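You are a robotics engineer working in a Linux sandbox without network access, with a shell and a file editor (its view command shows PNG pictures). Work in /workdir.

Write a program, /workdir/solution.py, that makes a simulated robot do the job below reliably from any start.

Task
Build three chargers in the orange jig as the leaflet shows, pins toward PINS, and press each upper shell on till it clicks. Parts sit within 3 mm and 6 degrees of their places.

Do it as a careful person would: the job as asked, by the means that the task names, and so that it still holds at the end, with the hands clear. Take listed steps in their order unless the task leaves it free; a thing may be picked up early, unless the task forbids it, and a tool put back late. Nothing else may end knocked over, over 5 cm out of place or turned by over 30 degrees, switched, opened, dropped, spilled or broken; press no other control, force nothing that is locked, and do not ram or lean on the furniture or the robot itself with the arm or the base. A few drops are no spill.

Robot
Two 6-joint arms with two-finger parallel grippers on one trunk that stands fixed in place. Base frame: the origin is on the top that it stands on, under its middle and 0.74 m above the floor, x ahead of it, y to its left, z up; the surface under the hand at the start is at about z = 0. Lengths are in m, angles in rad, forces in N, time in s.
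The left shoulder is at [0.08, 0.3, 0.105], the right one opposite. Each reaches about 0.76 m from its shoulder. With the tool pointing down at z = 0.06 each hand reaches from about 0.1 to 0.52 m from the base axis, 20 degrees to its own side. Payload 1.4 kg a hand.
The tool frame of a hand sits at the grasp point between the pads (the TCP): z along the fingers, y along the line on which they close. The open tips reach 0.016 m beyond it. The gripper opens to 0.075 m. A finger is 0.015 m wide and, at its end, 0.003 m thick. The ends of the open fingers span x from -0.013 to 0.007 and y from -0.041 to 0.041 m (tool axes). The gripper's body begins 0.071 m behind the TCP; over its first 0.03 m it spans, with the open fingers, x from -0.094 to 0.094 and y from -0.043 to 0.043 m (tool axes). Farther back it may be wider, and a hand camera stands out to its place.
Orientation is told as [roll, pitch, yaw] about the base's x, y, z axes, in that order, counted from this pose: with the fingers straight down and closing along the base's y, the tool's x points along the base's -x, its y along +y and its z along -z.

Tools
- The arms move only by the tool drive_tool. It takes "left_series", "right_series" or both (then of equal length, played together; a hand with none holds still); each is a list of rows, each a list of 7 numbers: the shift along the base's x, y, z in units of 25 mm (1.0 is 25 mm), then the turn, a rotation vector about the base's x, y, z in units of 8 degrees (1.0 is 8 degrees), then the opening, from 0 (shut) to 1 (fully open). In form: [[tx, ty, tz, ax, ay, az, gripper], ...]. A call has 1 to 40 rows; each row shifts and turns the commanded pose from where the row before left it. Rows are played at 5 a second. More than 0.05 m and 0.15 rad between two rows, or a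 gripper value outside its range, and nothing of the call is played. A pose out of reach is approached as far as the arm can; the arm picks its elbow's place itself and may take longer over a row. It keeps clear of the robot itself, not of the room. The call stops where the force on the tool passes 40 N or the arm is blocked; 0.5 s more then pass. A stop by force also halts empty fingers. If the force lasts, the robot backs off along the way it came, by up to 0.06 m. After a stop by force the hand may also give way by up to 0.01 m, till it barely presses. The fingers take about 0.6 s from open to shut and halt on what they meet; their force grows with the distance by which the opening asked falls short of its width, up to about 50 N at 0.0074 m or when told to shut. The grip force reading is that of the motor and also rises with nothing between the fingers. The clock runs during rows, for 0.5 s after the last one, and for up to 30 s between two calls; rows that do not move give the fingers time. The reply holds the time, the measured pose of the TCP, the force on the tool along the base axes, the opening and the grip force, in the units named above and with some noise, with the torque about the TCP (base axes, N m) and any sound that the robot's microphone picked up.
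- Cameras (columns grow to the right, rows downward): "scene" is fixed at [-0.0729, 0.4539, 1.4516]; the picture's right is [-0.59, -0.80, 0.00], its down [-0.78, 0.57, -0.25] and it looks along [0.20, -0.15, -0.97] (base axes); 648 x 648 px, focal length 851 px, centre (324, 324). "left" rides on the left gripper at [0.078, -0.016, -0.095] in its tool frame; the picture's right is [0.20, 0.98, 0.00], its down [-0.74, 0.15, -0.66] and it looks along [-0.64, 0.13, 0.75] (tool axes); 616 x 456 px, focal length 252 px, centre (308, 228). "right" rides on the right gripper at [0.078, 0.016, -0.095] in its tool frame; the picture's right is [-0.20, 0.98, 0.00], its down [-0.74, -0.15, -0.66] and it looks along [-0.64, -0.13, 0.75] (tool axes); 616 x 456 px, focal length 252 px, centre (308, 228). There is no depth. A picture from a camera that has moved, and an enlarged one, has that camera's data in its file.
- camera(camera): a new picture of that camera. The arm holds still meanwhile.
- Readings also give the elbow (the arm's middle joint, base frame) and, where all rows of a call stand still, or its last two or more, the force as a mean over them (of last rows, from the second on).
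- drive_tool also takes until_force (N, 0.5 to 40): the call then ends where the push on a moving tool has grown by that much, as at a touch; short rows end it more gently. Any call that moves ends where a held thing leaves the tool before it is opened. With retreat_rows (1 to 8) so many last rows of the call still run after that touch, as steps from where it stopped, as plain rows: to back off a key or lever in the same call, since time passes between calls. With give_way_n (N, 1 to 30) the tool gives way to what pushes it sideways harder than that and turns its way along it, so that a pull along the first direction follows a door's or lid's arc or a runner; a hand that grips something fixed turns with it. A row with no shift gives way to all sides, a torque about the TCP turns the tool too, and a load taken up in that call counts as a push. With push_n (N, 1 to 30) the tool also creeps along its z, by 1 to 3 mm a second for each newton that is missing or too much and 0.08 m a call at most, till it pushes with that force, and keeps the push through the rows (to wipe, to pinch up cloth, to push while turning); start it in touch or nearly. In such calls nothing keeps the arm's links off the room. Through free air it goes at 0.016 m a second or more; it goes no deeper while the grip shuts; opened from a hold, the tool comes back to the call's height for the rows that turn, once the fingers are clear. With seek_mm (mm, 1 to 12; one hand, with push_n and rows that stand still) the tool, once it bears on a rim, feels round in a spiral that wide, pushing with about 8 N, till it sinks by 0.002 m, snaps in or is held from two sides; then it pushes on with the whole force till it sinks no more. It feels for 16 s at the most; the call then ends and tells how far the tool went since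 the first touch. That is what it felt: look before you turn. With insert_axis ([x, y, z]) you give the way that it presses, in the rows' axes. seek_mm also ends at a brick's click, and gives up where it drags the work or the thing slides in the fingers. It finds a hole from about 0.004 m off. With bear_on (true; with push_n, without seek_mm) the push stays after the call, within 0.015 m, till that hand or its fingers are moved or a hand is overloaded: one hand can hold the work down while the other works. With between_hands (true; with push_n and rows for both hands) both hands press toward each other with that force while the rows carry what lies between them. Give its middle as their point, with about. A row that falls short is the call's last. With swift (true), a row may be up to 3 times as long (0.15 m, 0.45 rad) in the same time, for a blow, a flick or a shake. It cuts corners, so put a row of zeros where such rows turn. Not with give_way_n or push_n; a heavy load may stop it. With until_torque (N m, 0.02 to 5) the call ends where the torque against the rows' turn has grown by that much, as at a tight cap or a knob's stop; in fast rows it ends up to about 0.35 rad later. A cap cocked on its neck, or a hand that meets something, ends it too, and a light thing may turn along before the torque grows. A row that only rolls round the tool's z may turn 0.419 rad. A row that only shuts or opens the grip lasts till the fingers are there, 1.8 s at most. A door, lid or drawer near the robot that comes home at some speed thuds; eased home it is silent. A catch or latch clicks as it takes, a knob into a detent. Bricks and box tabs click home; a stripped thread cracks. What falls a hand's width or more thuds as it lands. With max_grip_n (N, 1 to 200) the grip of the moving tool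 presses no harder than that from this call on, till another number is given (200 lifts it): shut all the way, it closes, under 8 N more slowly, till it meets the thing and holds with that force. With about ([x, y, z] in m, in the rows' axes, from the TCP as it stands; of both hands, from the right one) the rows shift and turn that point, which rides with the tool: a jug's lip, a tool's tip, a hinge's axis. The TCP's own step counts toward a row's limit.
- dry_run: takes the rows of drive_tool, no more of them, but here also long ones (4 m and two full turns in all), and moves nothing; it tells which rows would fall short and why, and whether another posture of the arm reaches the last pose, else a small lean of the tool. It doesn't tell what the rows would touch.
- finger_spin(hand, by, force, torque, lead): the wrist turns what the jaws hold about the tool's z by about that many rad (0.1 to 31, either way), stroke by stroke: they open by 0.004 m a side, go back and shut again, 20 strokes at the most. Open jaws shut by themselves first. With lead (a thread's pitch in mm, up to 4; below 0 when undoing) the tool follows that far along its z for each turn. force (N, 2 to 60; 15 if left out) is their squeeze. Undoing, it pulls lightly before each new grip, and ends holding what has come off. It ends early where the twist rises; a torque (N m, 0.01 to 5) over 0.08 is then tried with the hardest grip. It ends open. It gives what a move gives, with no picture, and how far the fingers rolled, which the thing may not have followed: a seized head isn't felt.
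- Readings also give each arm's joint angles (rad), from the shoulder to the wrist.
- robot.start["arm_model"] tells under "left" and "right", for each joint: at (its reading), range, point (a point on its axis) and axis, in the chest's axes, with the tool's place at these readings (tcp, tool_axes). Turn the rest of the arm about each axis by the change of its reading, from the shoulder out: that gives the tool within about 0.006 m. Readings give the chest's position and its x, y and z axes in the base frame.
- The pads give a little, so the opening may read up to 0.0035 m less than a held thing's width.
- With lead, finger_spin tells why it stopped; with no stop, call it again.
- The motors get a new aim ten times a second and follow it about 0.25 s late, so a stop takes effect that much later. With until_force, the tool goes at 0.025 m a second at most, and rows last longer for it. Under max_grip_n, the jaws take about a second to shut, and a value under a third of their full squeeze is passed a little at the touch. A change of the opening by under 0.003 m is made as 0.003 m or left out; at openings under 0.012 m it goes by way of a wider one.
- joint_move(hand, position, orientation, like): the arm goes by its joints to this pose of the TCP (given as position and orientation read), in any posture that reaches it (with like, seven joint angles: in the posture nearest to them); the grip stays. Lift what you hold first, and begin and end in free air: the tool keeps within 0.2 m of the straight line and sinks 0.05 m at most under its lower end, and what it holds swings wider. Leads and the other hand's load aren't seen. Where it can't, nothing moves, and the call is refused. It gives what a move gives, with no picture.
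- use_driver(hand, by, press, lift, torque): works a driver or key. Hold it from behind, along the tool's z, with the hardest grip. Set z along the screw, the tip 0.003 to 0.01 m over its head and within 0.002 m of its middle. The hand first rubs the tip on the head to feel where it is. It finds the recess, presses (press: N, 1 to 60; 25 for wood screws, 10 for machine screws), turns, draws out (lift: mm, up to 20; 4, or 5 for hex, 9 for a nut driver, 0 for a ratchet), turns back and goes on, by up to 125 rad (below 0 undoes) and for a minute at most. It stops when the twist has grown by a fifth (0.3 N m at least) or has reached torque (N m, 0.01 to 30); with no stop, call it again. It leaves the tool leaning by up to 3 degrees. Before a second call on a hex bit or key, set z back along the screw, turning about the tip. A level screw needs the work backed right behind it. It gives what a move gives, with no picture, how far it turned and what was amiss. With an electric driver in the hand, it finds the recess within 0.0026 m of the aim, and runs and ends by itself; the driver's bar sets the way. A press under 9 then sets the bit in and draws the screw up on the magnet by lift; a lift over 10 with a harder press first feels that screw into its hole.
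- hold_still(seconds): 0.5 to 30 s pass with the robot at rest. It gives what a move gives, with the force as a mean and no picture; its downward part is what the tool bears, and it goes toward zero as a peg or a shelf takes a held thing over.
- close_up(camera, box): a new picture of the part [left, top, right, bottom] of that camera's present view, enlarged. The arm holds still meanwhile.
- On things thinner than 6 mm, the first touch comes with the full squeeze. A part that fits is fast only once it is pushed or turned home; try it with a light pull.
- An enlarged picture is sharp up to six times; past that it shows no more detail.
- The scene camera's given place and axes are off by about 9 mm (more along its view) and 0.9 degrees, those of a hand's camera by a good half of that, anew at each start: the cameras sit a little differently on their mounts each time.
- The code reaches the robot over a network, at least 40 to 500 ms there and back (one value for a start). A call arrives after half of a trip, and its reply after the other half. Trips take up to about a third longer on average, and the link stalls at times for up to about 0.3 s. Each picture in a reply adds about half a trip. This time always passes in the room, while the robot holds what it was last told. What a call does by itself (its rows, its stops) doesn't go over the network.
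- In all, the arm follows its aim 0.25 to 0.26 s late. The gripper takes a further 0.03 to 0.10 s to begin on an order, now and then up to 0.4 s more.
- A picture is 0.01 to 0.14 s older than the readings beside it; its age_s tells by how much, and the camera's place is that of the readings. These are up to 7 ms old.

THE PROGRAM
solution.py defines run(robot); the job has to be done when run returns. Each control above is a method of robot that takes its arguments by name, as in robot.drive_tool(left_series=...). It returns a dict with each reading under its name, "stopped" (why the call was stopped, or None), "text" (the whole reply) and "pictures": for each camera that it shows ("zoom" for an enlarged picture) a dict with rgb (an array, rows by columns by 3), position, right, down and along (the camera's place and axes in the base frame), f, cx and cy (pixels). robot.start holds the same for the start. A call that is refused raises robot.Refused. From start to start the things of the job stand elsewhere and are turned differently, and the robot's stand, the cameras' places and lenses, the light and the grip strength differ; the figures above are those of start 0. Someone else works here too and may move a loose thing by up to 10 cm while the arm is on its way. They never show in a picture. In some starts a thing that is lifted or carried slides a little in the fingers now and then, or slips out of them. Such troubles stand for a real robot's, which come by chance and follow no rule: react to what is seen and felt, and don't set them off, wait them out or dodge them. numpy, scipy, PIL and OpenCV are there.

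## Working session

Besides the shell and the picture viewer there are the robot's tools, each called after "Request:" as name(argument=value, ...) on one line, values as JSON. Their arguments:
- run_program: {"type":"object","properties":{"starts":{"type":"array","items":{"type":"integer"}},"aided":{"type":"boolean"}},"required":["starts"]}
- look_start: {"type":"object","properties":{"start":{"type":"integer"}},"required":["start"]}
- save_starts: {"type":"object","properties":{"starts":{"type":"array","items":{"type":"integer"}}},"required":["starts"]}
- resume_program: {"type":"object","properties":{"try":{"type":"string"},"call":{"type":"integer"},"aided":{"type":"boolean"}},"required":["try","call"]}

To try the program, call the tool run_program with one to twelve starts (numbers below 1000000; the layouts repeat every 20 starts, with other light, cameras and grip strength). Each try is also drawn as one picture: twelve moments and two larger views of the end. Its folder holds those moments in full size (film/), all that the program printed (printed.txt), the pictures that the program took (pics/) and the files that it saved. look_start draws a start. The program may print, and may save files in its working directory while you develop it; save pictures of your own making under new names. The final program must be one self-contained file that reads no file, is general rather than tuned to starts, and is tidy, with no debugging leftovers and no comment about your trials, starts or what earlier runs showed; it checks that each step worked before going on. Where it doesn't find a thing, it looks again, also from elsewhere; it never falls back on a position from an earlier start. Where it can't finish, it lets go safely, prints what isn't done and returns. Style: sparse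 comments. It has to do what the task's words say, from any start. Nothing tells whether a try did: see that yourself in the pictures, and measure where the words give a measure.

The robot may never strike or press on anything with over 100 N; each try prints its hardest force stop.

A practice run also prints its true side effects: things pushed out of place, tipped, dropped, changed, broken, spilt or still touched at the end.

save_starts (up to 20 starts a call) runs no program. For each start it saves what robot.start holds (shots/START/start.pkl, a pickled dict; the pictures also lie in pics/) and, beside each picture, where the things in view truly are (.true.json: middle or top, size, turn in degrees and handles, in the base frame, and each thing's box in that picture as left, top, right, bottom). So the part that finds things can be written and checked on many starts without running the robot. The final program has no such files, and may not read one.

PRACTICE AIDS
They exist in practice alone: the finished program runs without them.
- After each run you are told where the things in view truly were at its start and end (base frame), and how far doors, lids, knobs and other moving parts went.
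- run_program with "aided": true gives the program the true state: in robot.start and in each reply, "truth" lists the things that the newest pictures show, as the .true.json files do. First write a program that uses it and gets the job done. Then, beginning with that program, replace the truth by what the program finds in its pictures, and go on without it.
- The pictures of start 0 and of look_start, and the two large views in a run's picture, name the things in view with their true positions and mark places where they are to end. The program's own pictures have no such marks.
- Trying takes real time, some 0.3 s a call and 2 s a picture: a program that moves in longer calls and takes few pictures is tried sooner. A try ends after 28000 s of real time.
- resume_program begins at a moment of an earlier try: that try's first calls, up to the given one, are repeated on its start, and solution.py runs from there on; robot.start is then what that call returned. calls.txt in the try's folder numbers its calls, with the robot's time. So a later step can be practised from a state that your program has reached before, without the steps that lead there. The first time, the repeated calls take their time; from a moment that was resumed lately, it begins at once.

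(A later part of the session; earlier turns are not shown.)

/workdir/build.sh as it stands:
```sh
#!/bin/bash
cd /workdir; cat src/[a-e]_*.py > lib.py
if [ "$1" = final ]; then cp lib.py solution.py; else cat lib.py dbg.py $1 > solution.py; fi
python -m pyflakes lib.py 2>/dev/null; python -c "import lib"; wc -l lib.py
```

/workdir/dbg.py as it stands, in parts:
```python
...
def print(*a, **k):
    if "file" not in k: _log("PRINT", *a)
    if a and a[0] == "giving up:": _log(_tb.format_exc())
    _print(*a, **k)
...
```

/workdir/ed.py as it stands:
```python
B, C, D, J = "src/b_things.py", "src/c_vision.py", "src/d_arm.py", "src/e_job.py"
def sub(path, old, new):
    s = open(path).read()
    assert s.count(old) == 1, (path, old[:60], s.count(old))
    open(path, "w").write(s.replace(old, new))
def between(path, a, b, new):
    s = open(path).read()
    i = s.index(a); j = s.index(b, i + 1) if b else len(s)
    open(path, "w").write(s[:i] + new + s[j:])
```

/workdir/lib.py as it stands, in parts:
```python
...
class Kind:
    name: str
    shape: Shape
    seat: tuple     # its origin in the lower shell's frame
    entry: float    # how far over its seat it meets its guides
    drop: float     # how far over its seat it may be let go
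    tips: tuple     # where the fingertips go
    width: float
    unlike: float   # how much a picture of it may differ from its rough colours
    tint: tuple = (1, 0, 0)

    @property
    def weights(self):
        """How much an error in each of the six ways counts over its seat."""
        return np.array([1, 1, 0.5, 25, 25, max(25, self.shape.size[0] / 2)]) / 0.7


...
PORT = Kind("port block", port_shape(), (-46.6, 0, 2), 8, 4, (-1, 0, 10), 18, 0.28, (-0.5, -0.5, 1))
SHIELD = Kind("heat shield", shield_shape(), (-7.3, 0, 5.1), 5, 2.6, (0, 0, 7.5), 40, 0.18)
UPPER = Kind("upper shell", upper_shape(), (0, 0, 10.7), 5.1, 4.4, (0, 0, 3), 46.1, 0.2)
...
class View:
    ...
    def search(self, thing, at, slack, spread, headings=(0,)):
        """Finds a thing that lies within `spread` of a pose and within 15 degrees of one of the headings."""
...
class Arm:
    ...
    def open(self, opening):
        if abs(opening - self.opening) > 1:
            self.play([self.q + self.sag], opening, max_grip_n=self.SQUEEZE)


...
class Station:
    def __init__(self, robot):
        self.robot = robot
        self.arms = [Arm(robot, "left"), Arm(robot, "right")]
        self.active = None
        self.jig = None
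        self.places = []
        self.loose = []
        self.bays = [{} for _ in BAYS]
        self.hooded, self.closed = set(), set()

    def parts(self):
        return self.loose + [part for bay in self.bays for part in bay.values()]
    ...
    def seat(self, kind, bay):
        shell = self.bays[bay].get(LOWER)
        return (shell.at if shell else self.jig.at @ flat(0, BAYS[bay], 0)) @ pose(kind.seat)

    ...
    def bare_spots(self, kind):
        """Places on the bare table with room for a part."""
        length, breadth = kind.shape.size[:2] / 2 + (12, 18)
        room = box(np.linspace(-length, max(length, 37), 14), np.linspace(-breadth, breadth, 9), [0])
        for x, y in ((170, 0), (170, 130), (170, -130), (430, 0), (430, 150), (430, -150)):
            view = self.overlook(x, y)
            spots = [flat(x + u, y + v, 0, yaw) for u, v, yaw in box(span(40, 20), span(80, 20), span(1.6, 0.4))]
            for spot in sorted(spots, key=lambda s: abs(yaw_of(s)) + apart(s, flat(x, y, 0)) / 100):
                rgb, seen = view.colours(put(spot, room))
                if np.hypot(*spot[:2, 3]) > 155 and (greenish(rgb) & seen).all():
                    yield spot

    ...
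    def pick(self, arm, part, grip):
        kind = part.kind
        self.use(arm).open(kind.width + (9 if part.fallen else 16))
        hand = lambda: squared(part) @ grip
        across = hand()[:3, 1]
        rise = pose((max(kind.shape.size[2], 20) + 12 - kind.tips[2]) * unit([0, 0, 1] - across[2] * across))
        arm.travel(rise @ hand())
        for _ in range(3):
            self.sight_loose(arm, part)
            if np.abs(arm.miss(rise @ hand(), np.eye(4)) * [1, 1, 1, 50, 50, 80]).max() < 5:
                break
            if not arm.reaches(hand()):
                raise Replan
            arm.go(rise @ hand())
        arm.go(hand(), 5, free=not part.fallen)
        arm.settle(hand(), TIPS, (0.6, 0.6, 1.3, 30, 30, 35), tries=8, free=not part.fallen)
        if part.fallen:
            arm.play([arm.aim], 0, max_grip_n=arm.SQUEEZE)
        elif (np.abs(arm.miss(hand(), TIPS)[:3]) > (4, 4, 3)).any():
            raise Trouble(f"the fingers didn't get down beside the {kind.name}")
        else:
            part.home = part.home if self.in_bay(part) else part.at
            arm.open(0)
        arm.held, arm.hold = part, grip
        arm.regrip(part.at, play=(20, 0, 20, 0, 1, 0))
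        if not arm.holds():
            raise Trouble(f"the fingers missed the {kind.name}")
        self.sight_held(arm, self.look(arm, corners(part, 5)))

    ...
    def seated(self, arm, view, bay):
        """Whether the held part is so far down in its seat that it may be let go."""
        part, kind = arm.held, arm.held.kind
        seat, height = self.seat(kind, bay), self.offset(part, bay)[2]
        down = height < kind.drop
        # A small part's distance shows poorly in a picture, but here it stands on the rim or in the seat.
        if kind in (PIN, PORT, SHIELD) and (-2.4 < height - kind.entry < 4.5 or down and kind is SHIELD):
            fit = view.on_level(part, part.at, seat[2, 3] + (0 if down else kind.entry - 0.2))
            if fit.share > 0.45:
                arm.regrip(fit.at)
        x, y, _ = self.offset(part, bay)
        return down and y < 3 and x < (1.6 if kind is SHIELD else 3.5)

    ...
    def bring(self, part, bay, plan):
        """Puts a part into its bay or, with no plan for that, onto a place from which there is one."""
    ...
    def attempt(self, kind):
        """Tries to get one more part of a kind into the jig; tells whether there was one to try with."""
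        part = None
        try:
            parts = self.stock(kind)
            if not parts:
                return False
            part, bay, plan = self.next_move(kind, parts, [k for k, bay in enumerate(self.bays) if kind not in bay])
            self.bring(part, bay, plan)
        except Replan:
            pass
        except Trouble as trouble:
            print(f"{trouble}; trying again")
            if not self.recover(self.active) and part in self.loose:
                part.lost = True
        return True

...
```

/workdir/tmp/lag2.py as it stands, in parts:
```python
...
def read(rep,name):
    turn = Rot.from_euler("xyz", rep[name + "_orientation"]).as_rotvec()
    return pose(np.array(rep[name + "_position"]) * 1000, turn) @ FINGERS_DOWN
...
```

View /workdir/tmp/ov.png

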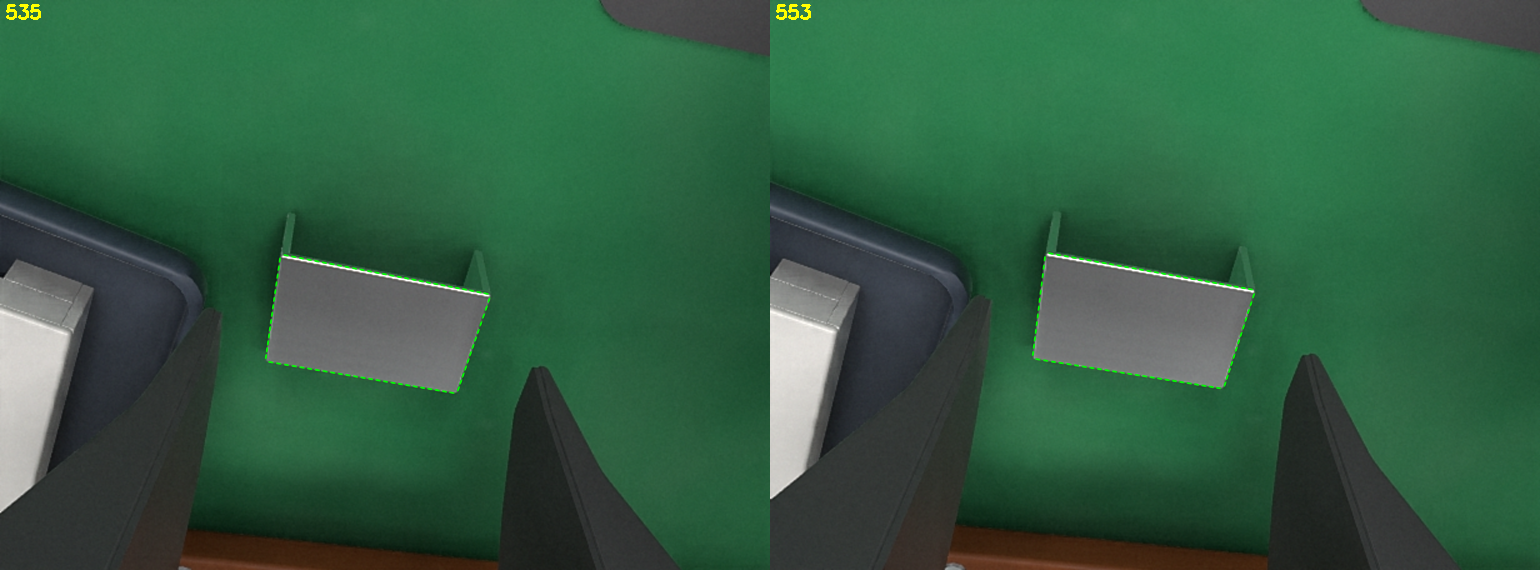

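```bash
cd /workdir && cat > tmp/ins.py <<'E'
import re,glob,sys,numpy as np
from collections import defaultdict
np.set_printoptions(precision=1,suppress=True,linewidth=200)
R=defaultdict(list)
for f in sorted(sum([glob.glob(f'runs/{n}_start*/log.txt') for n in sys.argv[1:]],[])):
    L=open(f).read().split('\n'); k=0
    for i,l in enumerate(L):
        if ' INSERT' in l: arm=l.split()[3][0]; k=0
        m=re.search(r'  bay \d ([a-z ]+) off (\S+ \S+ \S+ \S+ \S+ \S+)',l)
        if m: kind=m.group(1); off=np.array(m.group(2).split(),float)
        m=re.search(r'SEATED (\w+) (.*)',l)
        if m:
            mv=[np.array(re.search(r'OFF (\S+ \S+ \S+ \S+ \S+ \S+)',x).group(1).split(),float) for x in L[i-14:i] if ' OFF ' in x][-4:]
            R[kind].append((m.group(1)=='True',arm,k,off,np.array(m.group(2).split(),float),mv,f[5:-8])); k+=1
for kind,v in R.items():
    first=[r for r in v if r[2]==0]
    print(kind,'first',sum(r[0] for r in first),len(first),'tries',np.bincount([r[2] for r in v]),{a:(sum(r[0] for r in first if r[1]==a),sum(r[1]==a for r in first)) for a in 'lr'})
v=R['heat shield']
for r in v:
    if not r[0] and r[2]<2: print(r[6],r[1],r[2],r[3],r[4][:3],'|',' '.join(str(m[1:3]) for m in r[5]))
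for a in 'lr': print(a,np.mean([r[4] for r in v if r[0] and r[1]==a],0),np.std([r[4] for r in v if r[0] and r[1]==a],0))
E
python tmp/ins.py 032 034 035
```

```text
lower shell first 108 108 tries [108] {'l': (102, 102), 'r': (6, 6)}
board first 87 108 tries [108  21   8   2] {'l': (84, 102), 'r': (3, 6)}
pin block first 106 108 tries [108   2] {'l': (62, 64), 'r': (44, 44)}
port block first 101 109 tries [109   8   2   1   1   1   1   1] {'l': (100, 108), 'r': (1, 1)}
heat shield first 101 113 tries [113  12   3   3   1   1   1   1] {'l': (63, 67), 'r': (38, 46)}
upper shell first 98 109 tries [109  11   4   1] {'l': (62, 65), 'r': (36, 44)}
032_start104 r 0 [ 0.8  1.1  7.8  6.  -3.  -2. ] [0.8 1.1 7.8] | [1.2 8.1] [1.5 7.9] [1.8 7.4] [1.5 7.4]
032_start107 r 0 [-1.4  1.5  7.6  3.  -2.   6. ] [-1.4  1.5  7.6] | [-0.1  8.1] [1.3 7.6] [1.2 7.2] [1.5 7.1]
032_start95 l 0 [-0.5  0.1 -1.1  3.  -4.   2. ] [-1.6 -0.3 -0.1] | [-0.3  5.6] [-0.6  2.2] [-0.1 -0.8] [-0.7 -1.1]
032_start99 r 0 [-2.  -0.  -0.1 -5.  -4.   1. ] [-2.   0.1  0. ] | [-0.4  6.6] [0.3 4.3] [-0.4  0.1] [-0.4 -0.3]
034_start108 l 0 [-1.1  0.4 -0.9 -3.  -3.   1. ] [-1.9  0.2 -0.1] | [0.1 6.5] [0.  6.4] [ 0.6 -0.6] [ 0.1 -1.1]
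034_start108 l 0 [ -1.3   0.7  -0.5   5.   14.  -10. ] [-1.4  0.5 -0. ] | [-0.   3.6] [0.4 3.3] [ 0.1 -0.5] [ 0.4 -0.7]
034_start109 r 0 [ -1.9   0.    0.3 -10.    7.   13. ] [-1.7  0.1 -0. ] | [-0.3  7.2] [0.8 3.9] [-0.2  0.3] [0.3 0.2]
034_start109 r 0 [ 0.2  0.8  7.2 -0.  -0.   1. ] [2.  1.1 4.8] | [0.3 8.5] [0.2 7.6] [0.  7.3] [0.8 6.9]
034_start109 r 1 [-1.4  0.8  6.8 -1.  -8.   4. ] [-0.1  0.4  4.9] | [0.8 8.5] [0.2 7.3] [0.6 7. ] [0.6 6.9]
034_start111 l 0 [ 0.   0.2  7.4  2.   7.  -0. ] [1.7 1.6 4.8] | [0.2 8. ] [-0.1  7.2] [-0.1  7.2] [-0.3  7. ]
034_start111 l 1 [-0.8  0.9 -1.5  9.   3.   4. ] [-1.7 -0.1 -0. ] | [0.4 5.6] [0.4 3.6] [0.5 1.6] [ 0.7 -2. ]
034_start113 r 0 [-2.8  1.   7.3 13.  -4.   0. ] [-0.8  0.3  4.9] | [-0.2  8. ] [0.4 7.4] [0.5 7.1] [0.9 6.6]
034_start117 r 0 [-0.1  0.5  7.5  9.  -5.   8. ] [1.4 0.4 4.8] | [0.7 8.7] [0.7 8.4] [0.6 7.2] [0.8 7.1]
034_start117 r 1 [ -0.8   1.3   6.7   7.  -10.    1. ] [0.2 0.4 4.8] | [0.3 9.3] [1.2 6.6] [1.4 6.3] [1.1 5.9]
035_start125 r 0 [-1.9  0.7  0.  -5.   1.   4. ] [-1.8  0.7  0. ] | [0.3 6. ] [0.  1.8] [-0.1  0. ] [ 0.4 -0.2]
l [-0.3 -0.3 -0.  -1.5  0.7 -4.5] [0.6 0.4 0.  0.9 1.7 7.2]
r [-0.1  0.5 -0.   0.4 -0.7  2.7] [0.6 0.4 0.  0.9 1.1 8.4]
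```

```bash
cd /workdir && cat >> tmp/ins.py <<'E'
for kind in ('board','port block','upper shell'):
    v=R[kind]; print(kind)
    for r in v:
        if not r[0] and r[2]<1: print('  ',r[6],r[1],r[2],r[3],r[4][:3],'|',' '.join(str(m[:3]) for m in r[5][1:]))
    ok=[r for r in v if r[0]]
    print('  ok',np.mean([r[4] for r in ok],0),np.std([r[4] for r in ok],0), np.mean([r[5][1] for r in ok if len(r[5])>1],0))
E
python tmp/ins.py 032 034 035 | sed -n '/^board$/,$p'
```

```text
board
   032_start101 l 0 [-1.6 -1.   3.1 -7.  27.   1. ] [-1.6 -1.   3.1] | [-0.3 -0.2  3.4] [ 0.5 -0.4  0.9] [ 0.4 -0.1  0.4]
   032_start105 l 0 [-1.8 -1.3  3.2 -8.  30.   7. ] [-1.8 -1.3  3.2] | [-1.5 -0.4  2.7] [-0.1 -1.   1.6] [ 0.3 -1.3  1.4]
   032_start94 l 0 [  1.7  -0.5   2.2  -2.  -71.    3. ] [ 1.7 -0.5  2.2] | [ 1.2 -1.   5.5] [ 1.4 -0.6  5.1] [ 1.1 -0.7  2.2]
   032_start98 l 0 [ 0.4 -0.5  6.1  1.  -5.  -4. ] [ 0.4 -0.5  6.1] | [ 0.7 -0.6  6.6] [ 1.1 -0.3  6. ] [ 0.6 -0.6  5.6]
   032_start98 l 0 [ 1.5 -0.7  5.4 -1.  -7.  11. ] [ 1.5 -0.7  5.4] | [ 0.7 -0.2  5.8] [ 0.3 -0.6  5.5] [ 0.9 -0.9  5.2]
   032_start99 r 0 [  1.6  -0.5   2.8  -0.  -66.   -7. ] [ 1.6 -0.5  2.8] | [-0.1 -0.2  6.5] [-0.1  0.2  6.2] [-0.3  0.3  4.1]
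   034_start109 l 0 [-1.5 -1.2  2.5 -2.  19.   4. ] [-1.5 -1.2  2.5] | [-0.8  0.3  3.7] [ 0.2 -0.5  1.3] [ 0.4 -0.3  1. ]
   034_start110 l 0 [  1.4  -0.1   3.7  -7.  -49.   -7. ] [ 1.4 -0.1  3.7] | [ 0.3 -0.8  6.1] [ 0.5 -1.   5.8] [ 0.3 -0.8  3.8]
   034_start110 l 0 [-0.1 -3.   7.9  1.  -3.  -6. ] [-0.1 -3.   7.9] | [ 0.5 -3.1  8.3] [ 1.  -2.9  8. ] [ 0.6 -3.   7.7]
   034_start112 l 0 [-0.  -1.6  8.5  0.  -5.  -6. ] [-0.  -1.6  8.5] | [ 0.4 -1.5  8.6] [ 0.1 -1.8  8.4] [ 0.7 -1.3  8.2]
   034_start115 l 0 [ 0.5 -0.7  6.7  4.   3.  -2. ] [ 0.5 -0.7  6.7] | [ 1.3 -0.3  7.9] [ 0.9 -1.4  7.3] [ 1.7 -1.   6.7]
   034_start117 l 0 [-1.3 -1.1  2.5  2.  20.   8. ] [-1.3 -1.1  2.5] | [-0.2 -0.   3.1] [-0.2  0.1  1.8] [ 0.9 -0.2  0.1]
   034_start117 l 0 [  0.2  -1.    4.8 -14.  -47.   -2. ] [ 0.2 -1.   4.8] | [ 0.4 -1.   6.2] [ 0.4 -1.1  5.8] [-0.1 -1.2  3.5]
   034_start118 l 0 [  0.3  -1.    5.4  -6.  -21.   -1. ] [ 0.3 -1.   5.4] | [ 0.  -1.5  6.2] [-0.2 -1.6  5.7] [ 0.6 -1.3  5.1]
   034_start119 r 0 [  1.4  -0.4   3.1   0.  -68.  -12. ] [ 1.4 -0.4  3.1] | [0.4 0.3 6.4] [0.3 0.2 4.9] [ 0.2 -0.2  3.2]
   035_start120 l 0 [   2.3    0.4    4.    -9.  -107.     3. ] [2.3 0.4 4. ] | [0.8 0.  8.7] [ 0.4 -0.3  6.1] [-0.3  0.1  4.1]
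   035_start120 l 0 [  0.9  -0.9   3.5 -10.  -62.   -4. ] [ 0.9 -0.9  3.5] | [ 1.  -0.9  6.5] [ 1.  -1.4  5.5] [ 0.7 -0.4  2.7]
   035_start125 l 0 [ 0.6 -1.7  8.  -8.  10.  -3. ] [ 0.6 -1.7  8. ] | [ 0.6 -1.6  9.6] [ 1.2 -2.   8.6] [ 1.  -2.3  8.2]
   035_start125 r 0 [  0.8   0.4   3.9   8.  -53.    6. ] [0.8 0.4 3.9] | [1.2 0.9 7.3] [0.9 0.6 4.6] [0.2 0.8 3.2]
   035_start126 l 0 [  2.1   0.4   3.1  -4.  -77.    3. ] [2.1 0.4 3.1] | [ 1.4 -0.1  8.3] [1.3 0.5 6.1] [0.8 0.2 3.7]
   035_start128 l 0 [  0.7  -1.    6.2 -17.  -18.    1. ] [ 0.7 -1.   6.2] | [ 1.5 -1.6  5.6] [ 1.8 -1.6  5.1] [ 1.7 -1.4  4.1]
  ok [-0.4 -0.2  0.5  2.1  5.9  1.2] [0.4 0.4 0.6 5.7 7.7 3.7] [-0.4 -0.1  3.7  4.3 10.6  0. ]
port block
   032_start103 l 0 [  0.7  -1.4   7.1  -4.  -11.   11. ] [-0.3 -1.4  7.8] | [ 0.9 -0.7  6.5] [ 0.8 -0.   6.5] [ 1.  -0.3  6.4]
   032_start98 l 0 [  0.8  -0.6   7.5 -12.   -2.   -2. ] [ 0.6 -0.5  7.8] | [-0.2 -2.   7.7] [ 0.6 -0.8  7.2] [ 0.7 -1.3  7.3]
   034_start108 l 0 [ 1.1 -1.4  7.4 -2.  -2.  -1. ] [ 0.8 -1.6  7.8] | [ 0.8 -1.   8.1] [ 1.1 -0.9  7. ] [ 1.  -1.3  6.9]
   034_start111 l 0 [ 1.6 -1.4  6.7 -1.  -2.   7. ] [ 0.8 -1.7  7.7] | [ 1.9 -0.6  7.4] [1.3 0.1 6.6] [ 1.4 -0.4  6.7]
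   035_start124 l 0 [ 1.4  0.1  6.8 -2.   1.  18. ] [0.5 0.2 7.8] | [ 0.7 -0.1  6.6] [0.6 0.  6.3] [-0.2 -0.8  6.3]
   035_start124 l 0 [ 0.  -0.5  8.8 -8.  -5.  -1. ] [ 0.5 -0.4  7.8] | [-0.   0.1  8.8] [ 0.1 -0.6  8.5] [ 0.7 -0.3  8.2]
   035_start126 l 0 [ 1.2 -0.2  7.  -3.  -8.   3. ] [ 0.6 -0.2  7.8] | [ 1.2 -0.4  7.5] [ 1.  -0.   6.6] [ 1.  -0.4  6.6]
   035_start127 l 0 [ 0.4 -0.7  7.6 -1.   3.   2. ] [ 0.4 -0.8  7.7] | [ 0.9 -0.9  7.7] [-0.1 -1.4  7.2] [ 0.4 -1.1  7.2]
  ok [-1.1 -0.3  1.4  3.   9.1 -2.2] [0.5 0.4 0.7 5.2 7.3 7.4] [-0.7  0.   3.6  5.2 10.8 -0.2]
upper shell
   032_start106 l 0 [-2.4 -0.6  3.3  0.  19.  -2. ] [-2.4 -0.6  3.3] | [-1.7  0.1  4.1] [-1.8 -0.4  3.5] [-2.1 -0.1  2.8]
   032_start94 r 0 [-2.1  0.4  4.4 17.   7.   2. ] [-2.1  0.4  4.4] | [-1.6 -0.7  4.8] [-2.   0.3  3.9] [-2.2  0.6  3.8]
   034_start108 r 0 [-2.2 -0.4  3.8 15.  11.   3. ] [-2.2 -0.4  3.8] | [-1.9 -1.   4.1] [-1.8 -1.2  3.7] [-2.4 -0.3  3.2]
   034_start114 r 0 [-1.  -0.6  4.2  9.   3.  -2. ] [-1.  -0.6  4.2] | [-1.8 -0.5  3.9] [-1.2 -0.7  3.8] [-1.4 -0.6  3.7]
   035_start125 r 0 [-1.8 -0.3  4.4 18.  -3.  -7. ] [-1.8 -0.3  4.4] | [-0.7  0.4  5.9] [-1.2  0.7  5.3] [-2.   0.2  4.3]
   035_start127 r 0 [-2.3  0.2  3.5  9.  17.  -0. ] [-2.3  0.2  3.5] | [-1.1 -0.   3.6] [-1.1  0.1  3.6] [-2.   0.1  2.9]
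   035_start128 l 0 [-2.6 -0.4  3.1 -6.  27.  -1. ] [-2.6 -0.4  3.1] | [-1.   0.3  3.5] [-2.2 -0.2  3.9] [-1.9 -0.   3.1]
   035_start128 r 0 [-0.6  0.7  3.7  3.  13.  -1. ] [-0.6  0.7  3.7] | [0.6 1.  5.2] [-0.1  0.7  3.3] [-0.5  0.5  2.9]
   035_start130 r 0 [-0.7  0.3  4.  -1.   9.  -6. ] [-0.7  0.3  4. ] | [1.2 1.  5. ] [0.1 1.2 4.3] [-0.2  0.6  3.3]
   035_start130 r 0 [-2.7 -1.1  5.   3.   3.   3. ] [-2.7 -1.1  5. ] | [-2.9 -1.1  4.7] [-2.5 -1.2  4.6] [-2.6 -1.2  4.4]
   035_start131 l 0 [-2.4  0.2  3.6 -3.  19.  -2. ] [-2.4  0.2  3.6] | [-1.7 -0.2  3.7] [-2.4  0.6  4.2] [-2.1  0.2  2.8]
  ok [-0.3  0.   0.5  0.8  6.7 -0.6] [0.6 0.4 1.  5.5 6.7 2.4] [-0.5 -0.1  3.3  0.7  7.4 -0.4]
```

```bash
cd /workdir && cp -r src src_035 && PYTHONPATH=. python - <<'E'
from ed import *
sub(B,"(-7.3, 0, 5.1), 5, 2.6,","(-7.3, -0.3, 5.1), 8, 2.6,")
sub(B,"entry: float    # how far over its seat it meets its guides","entry: float    # how far over its seat it may first touch something")
sub(J,"but here it stands on the rim or in the seat.","but here it stands at its entry or in its seat.")
sub(J,"kind.shape.size[:2] / 2 + (12, 18)","kind.shape.size[:2] / 2 + (12, 23)")
sub(J,"open(kind.width + (9 if part.fallen else 16))","open(kind.width + (9 if part.fallen or self.setbacks % 2 else 16))")
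sub(J,"""        self.hooded, self.closed = set(), set()
""","""        self.hooded, self.closed = set(), set()
        self.setbacks = 0
""")
sub(J,"""            self.bring(part, bay, plan)
        except Replan:
            pass
        except Trouble as trouble:
            print(f"{trouble}; trying again")
""","""            self.bring(part, bay, plan)
            self.setbacks = 0
        except Replan:
            pass
        except Trouble as trouble:
            print(f"{trouble}; trying again")
            self.setbacks += 1
""")
E
./build.sh
```

```text
1438 lib.py
```

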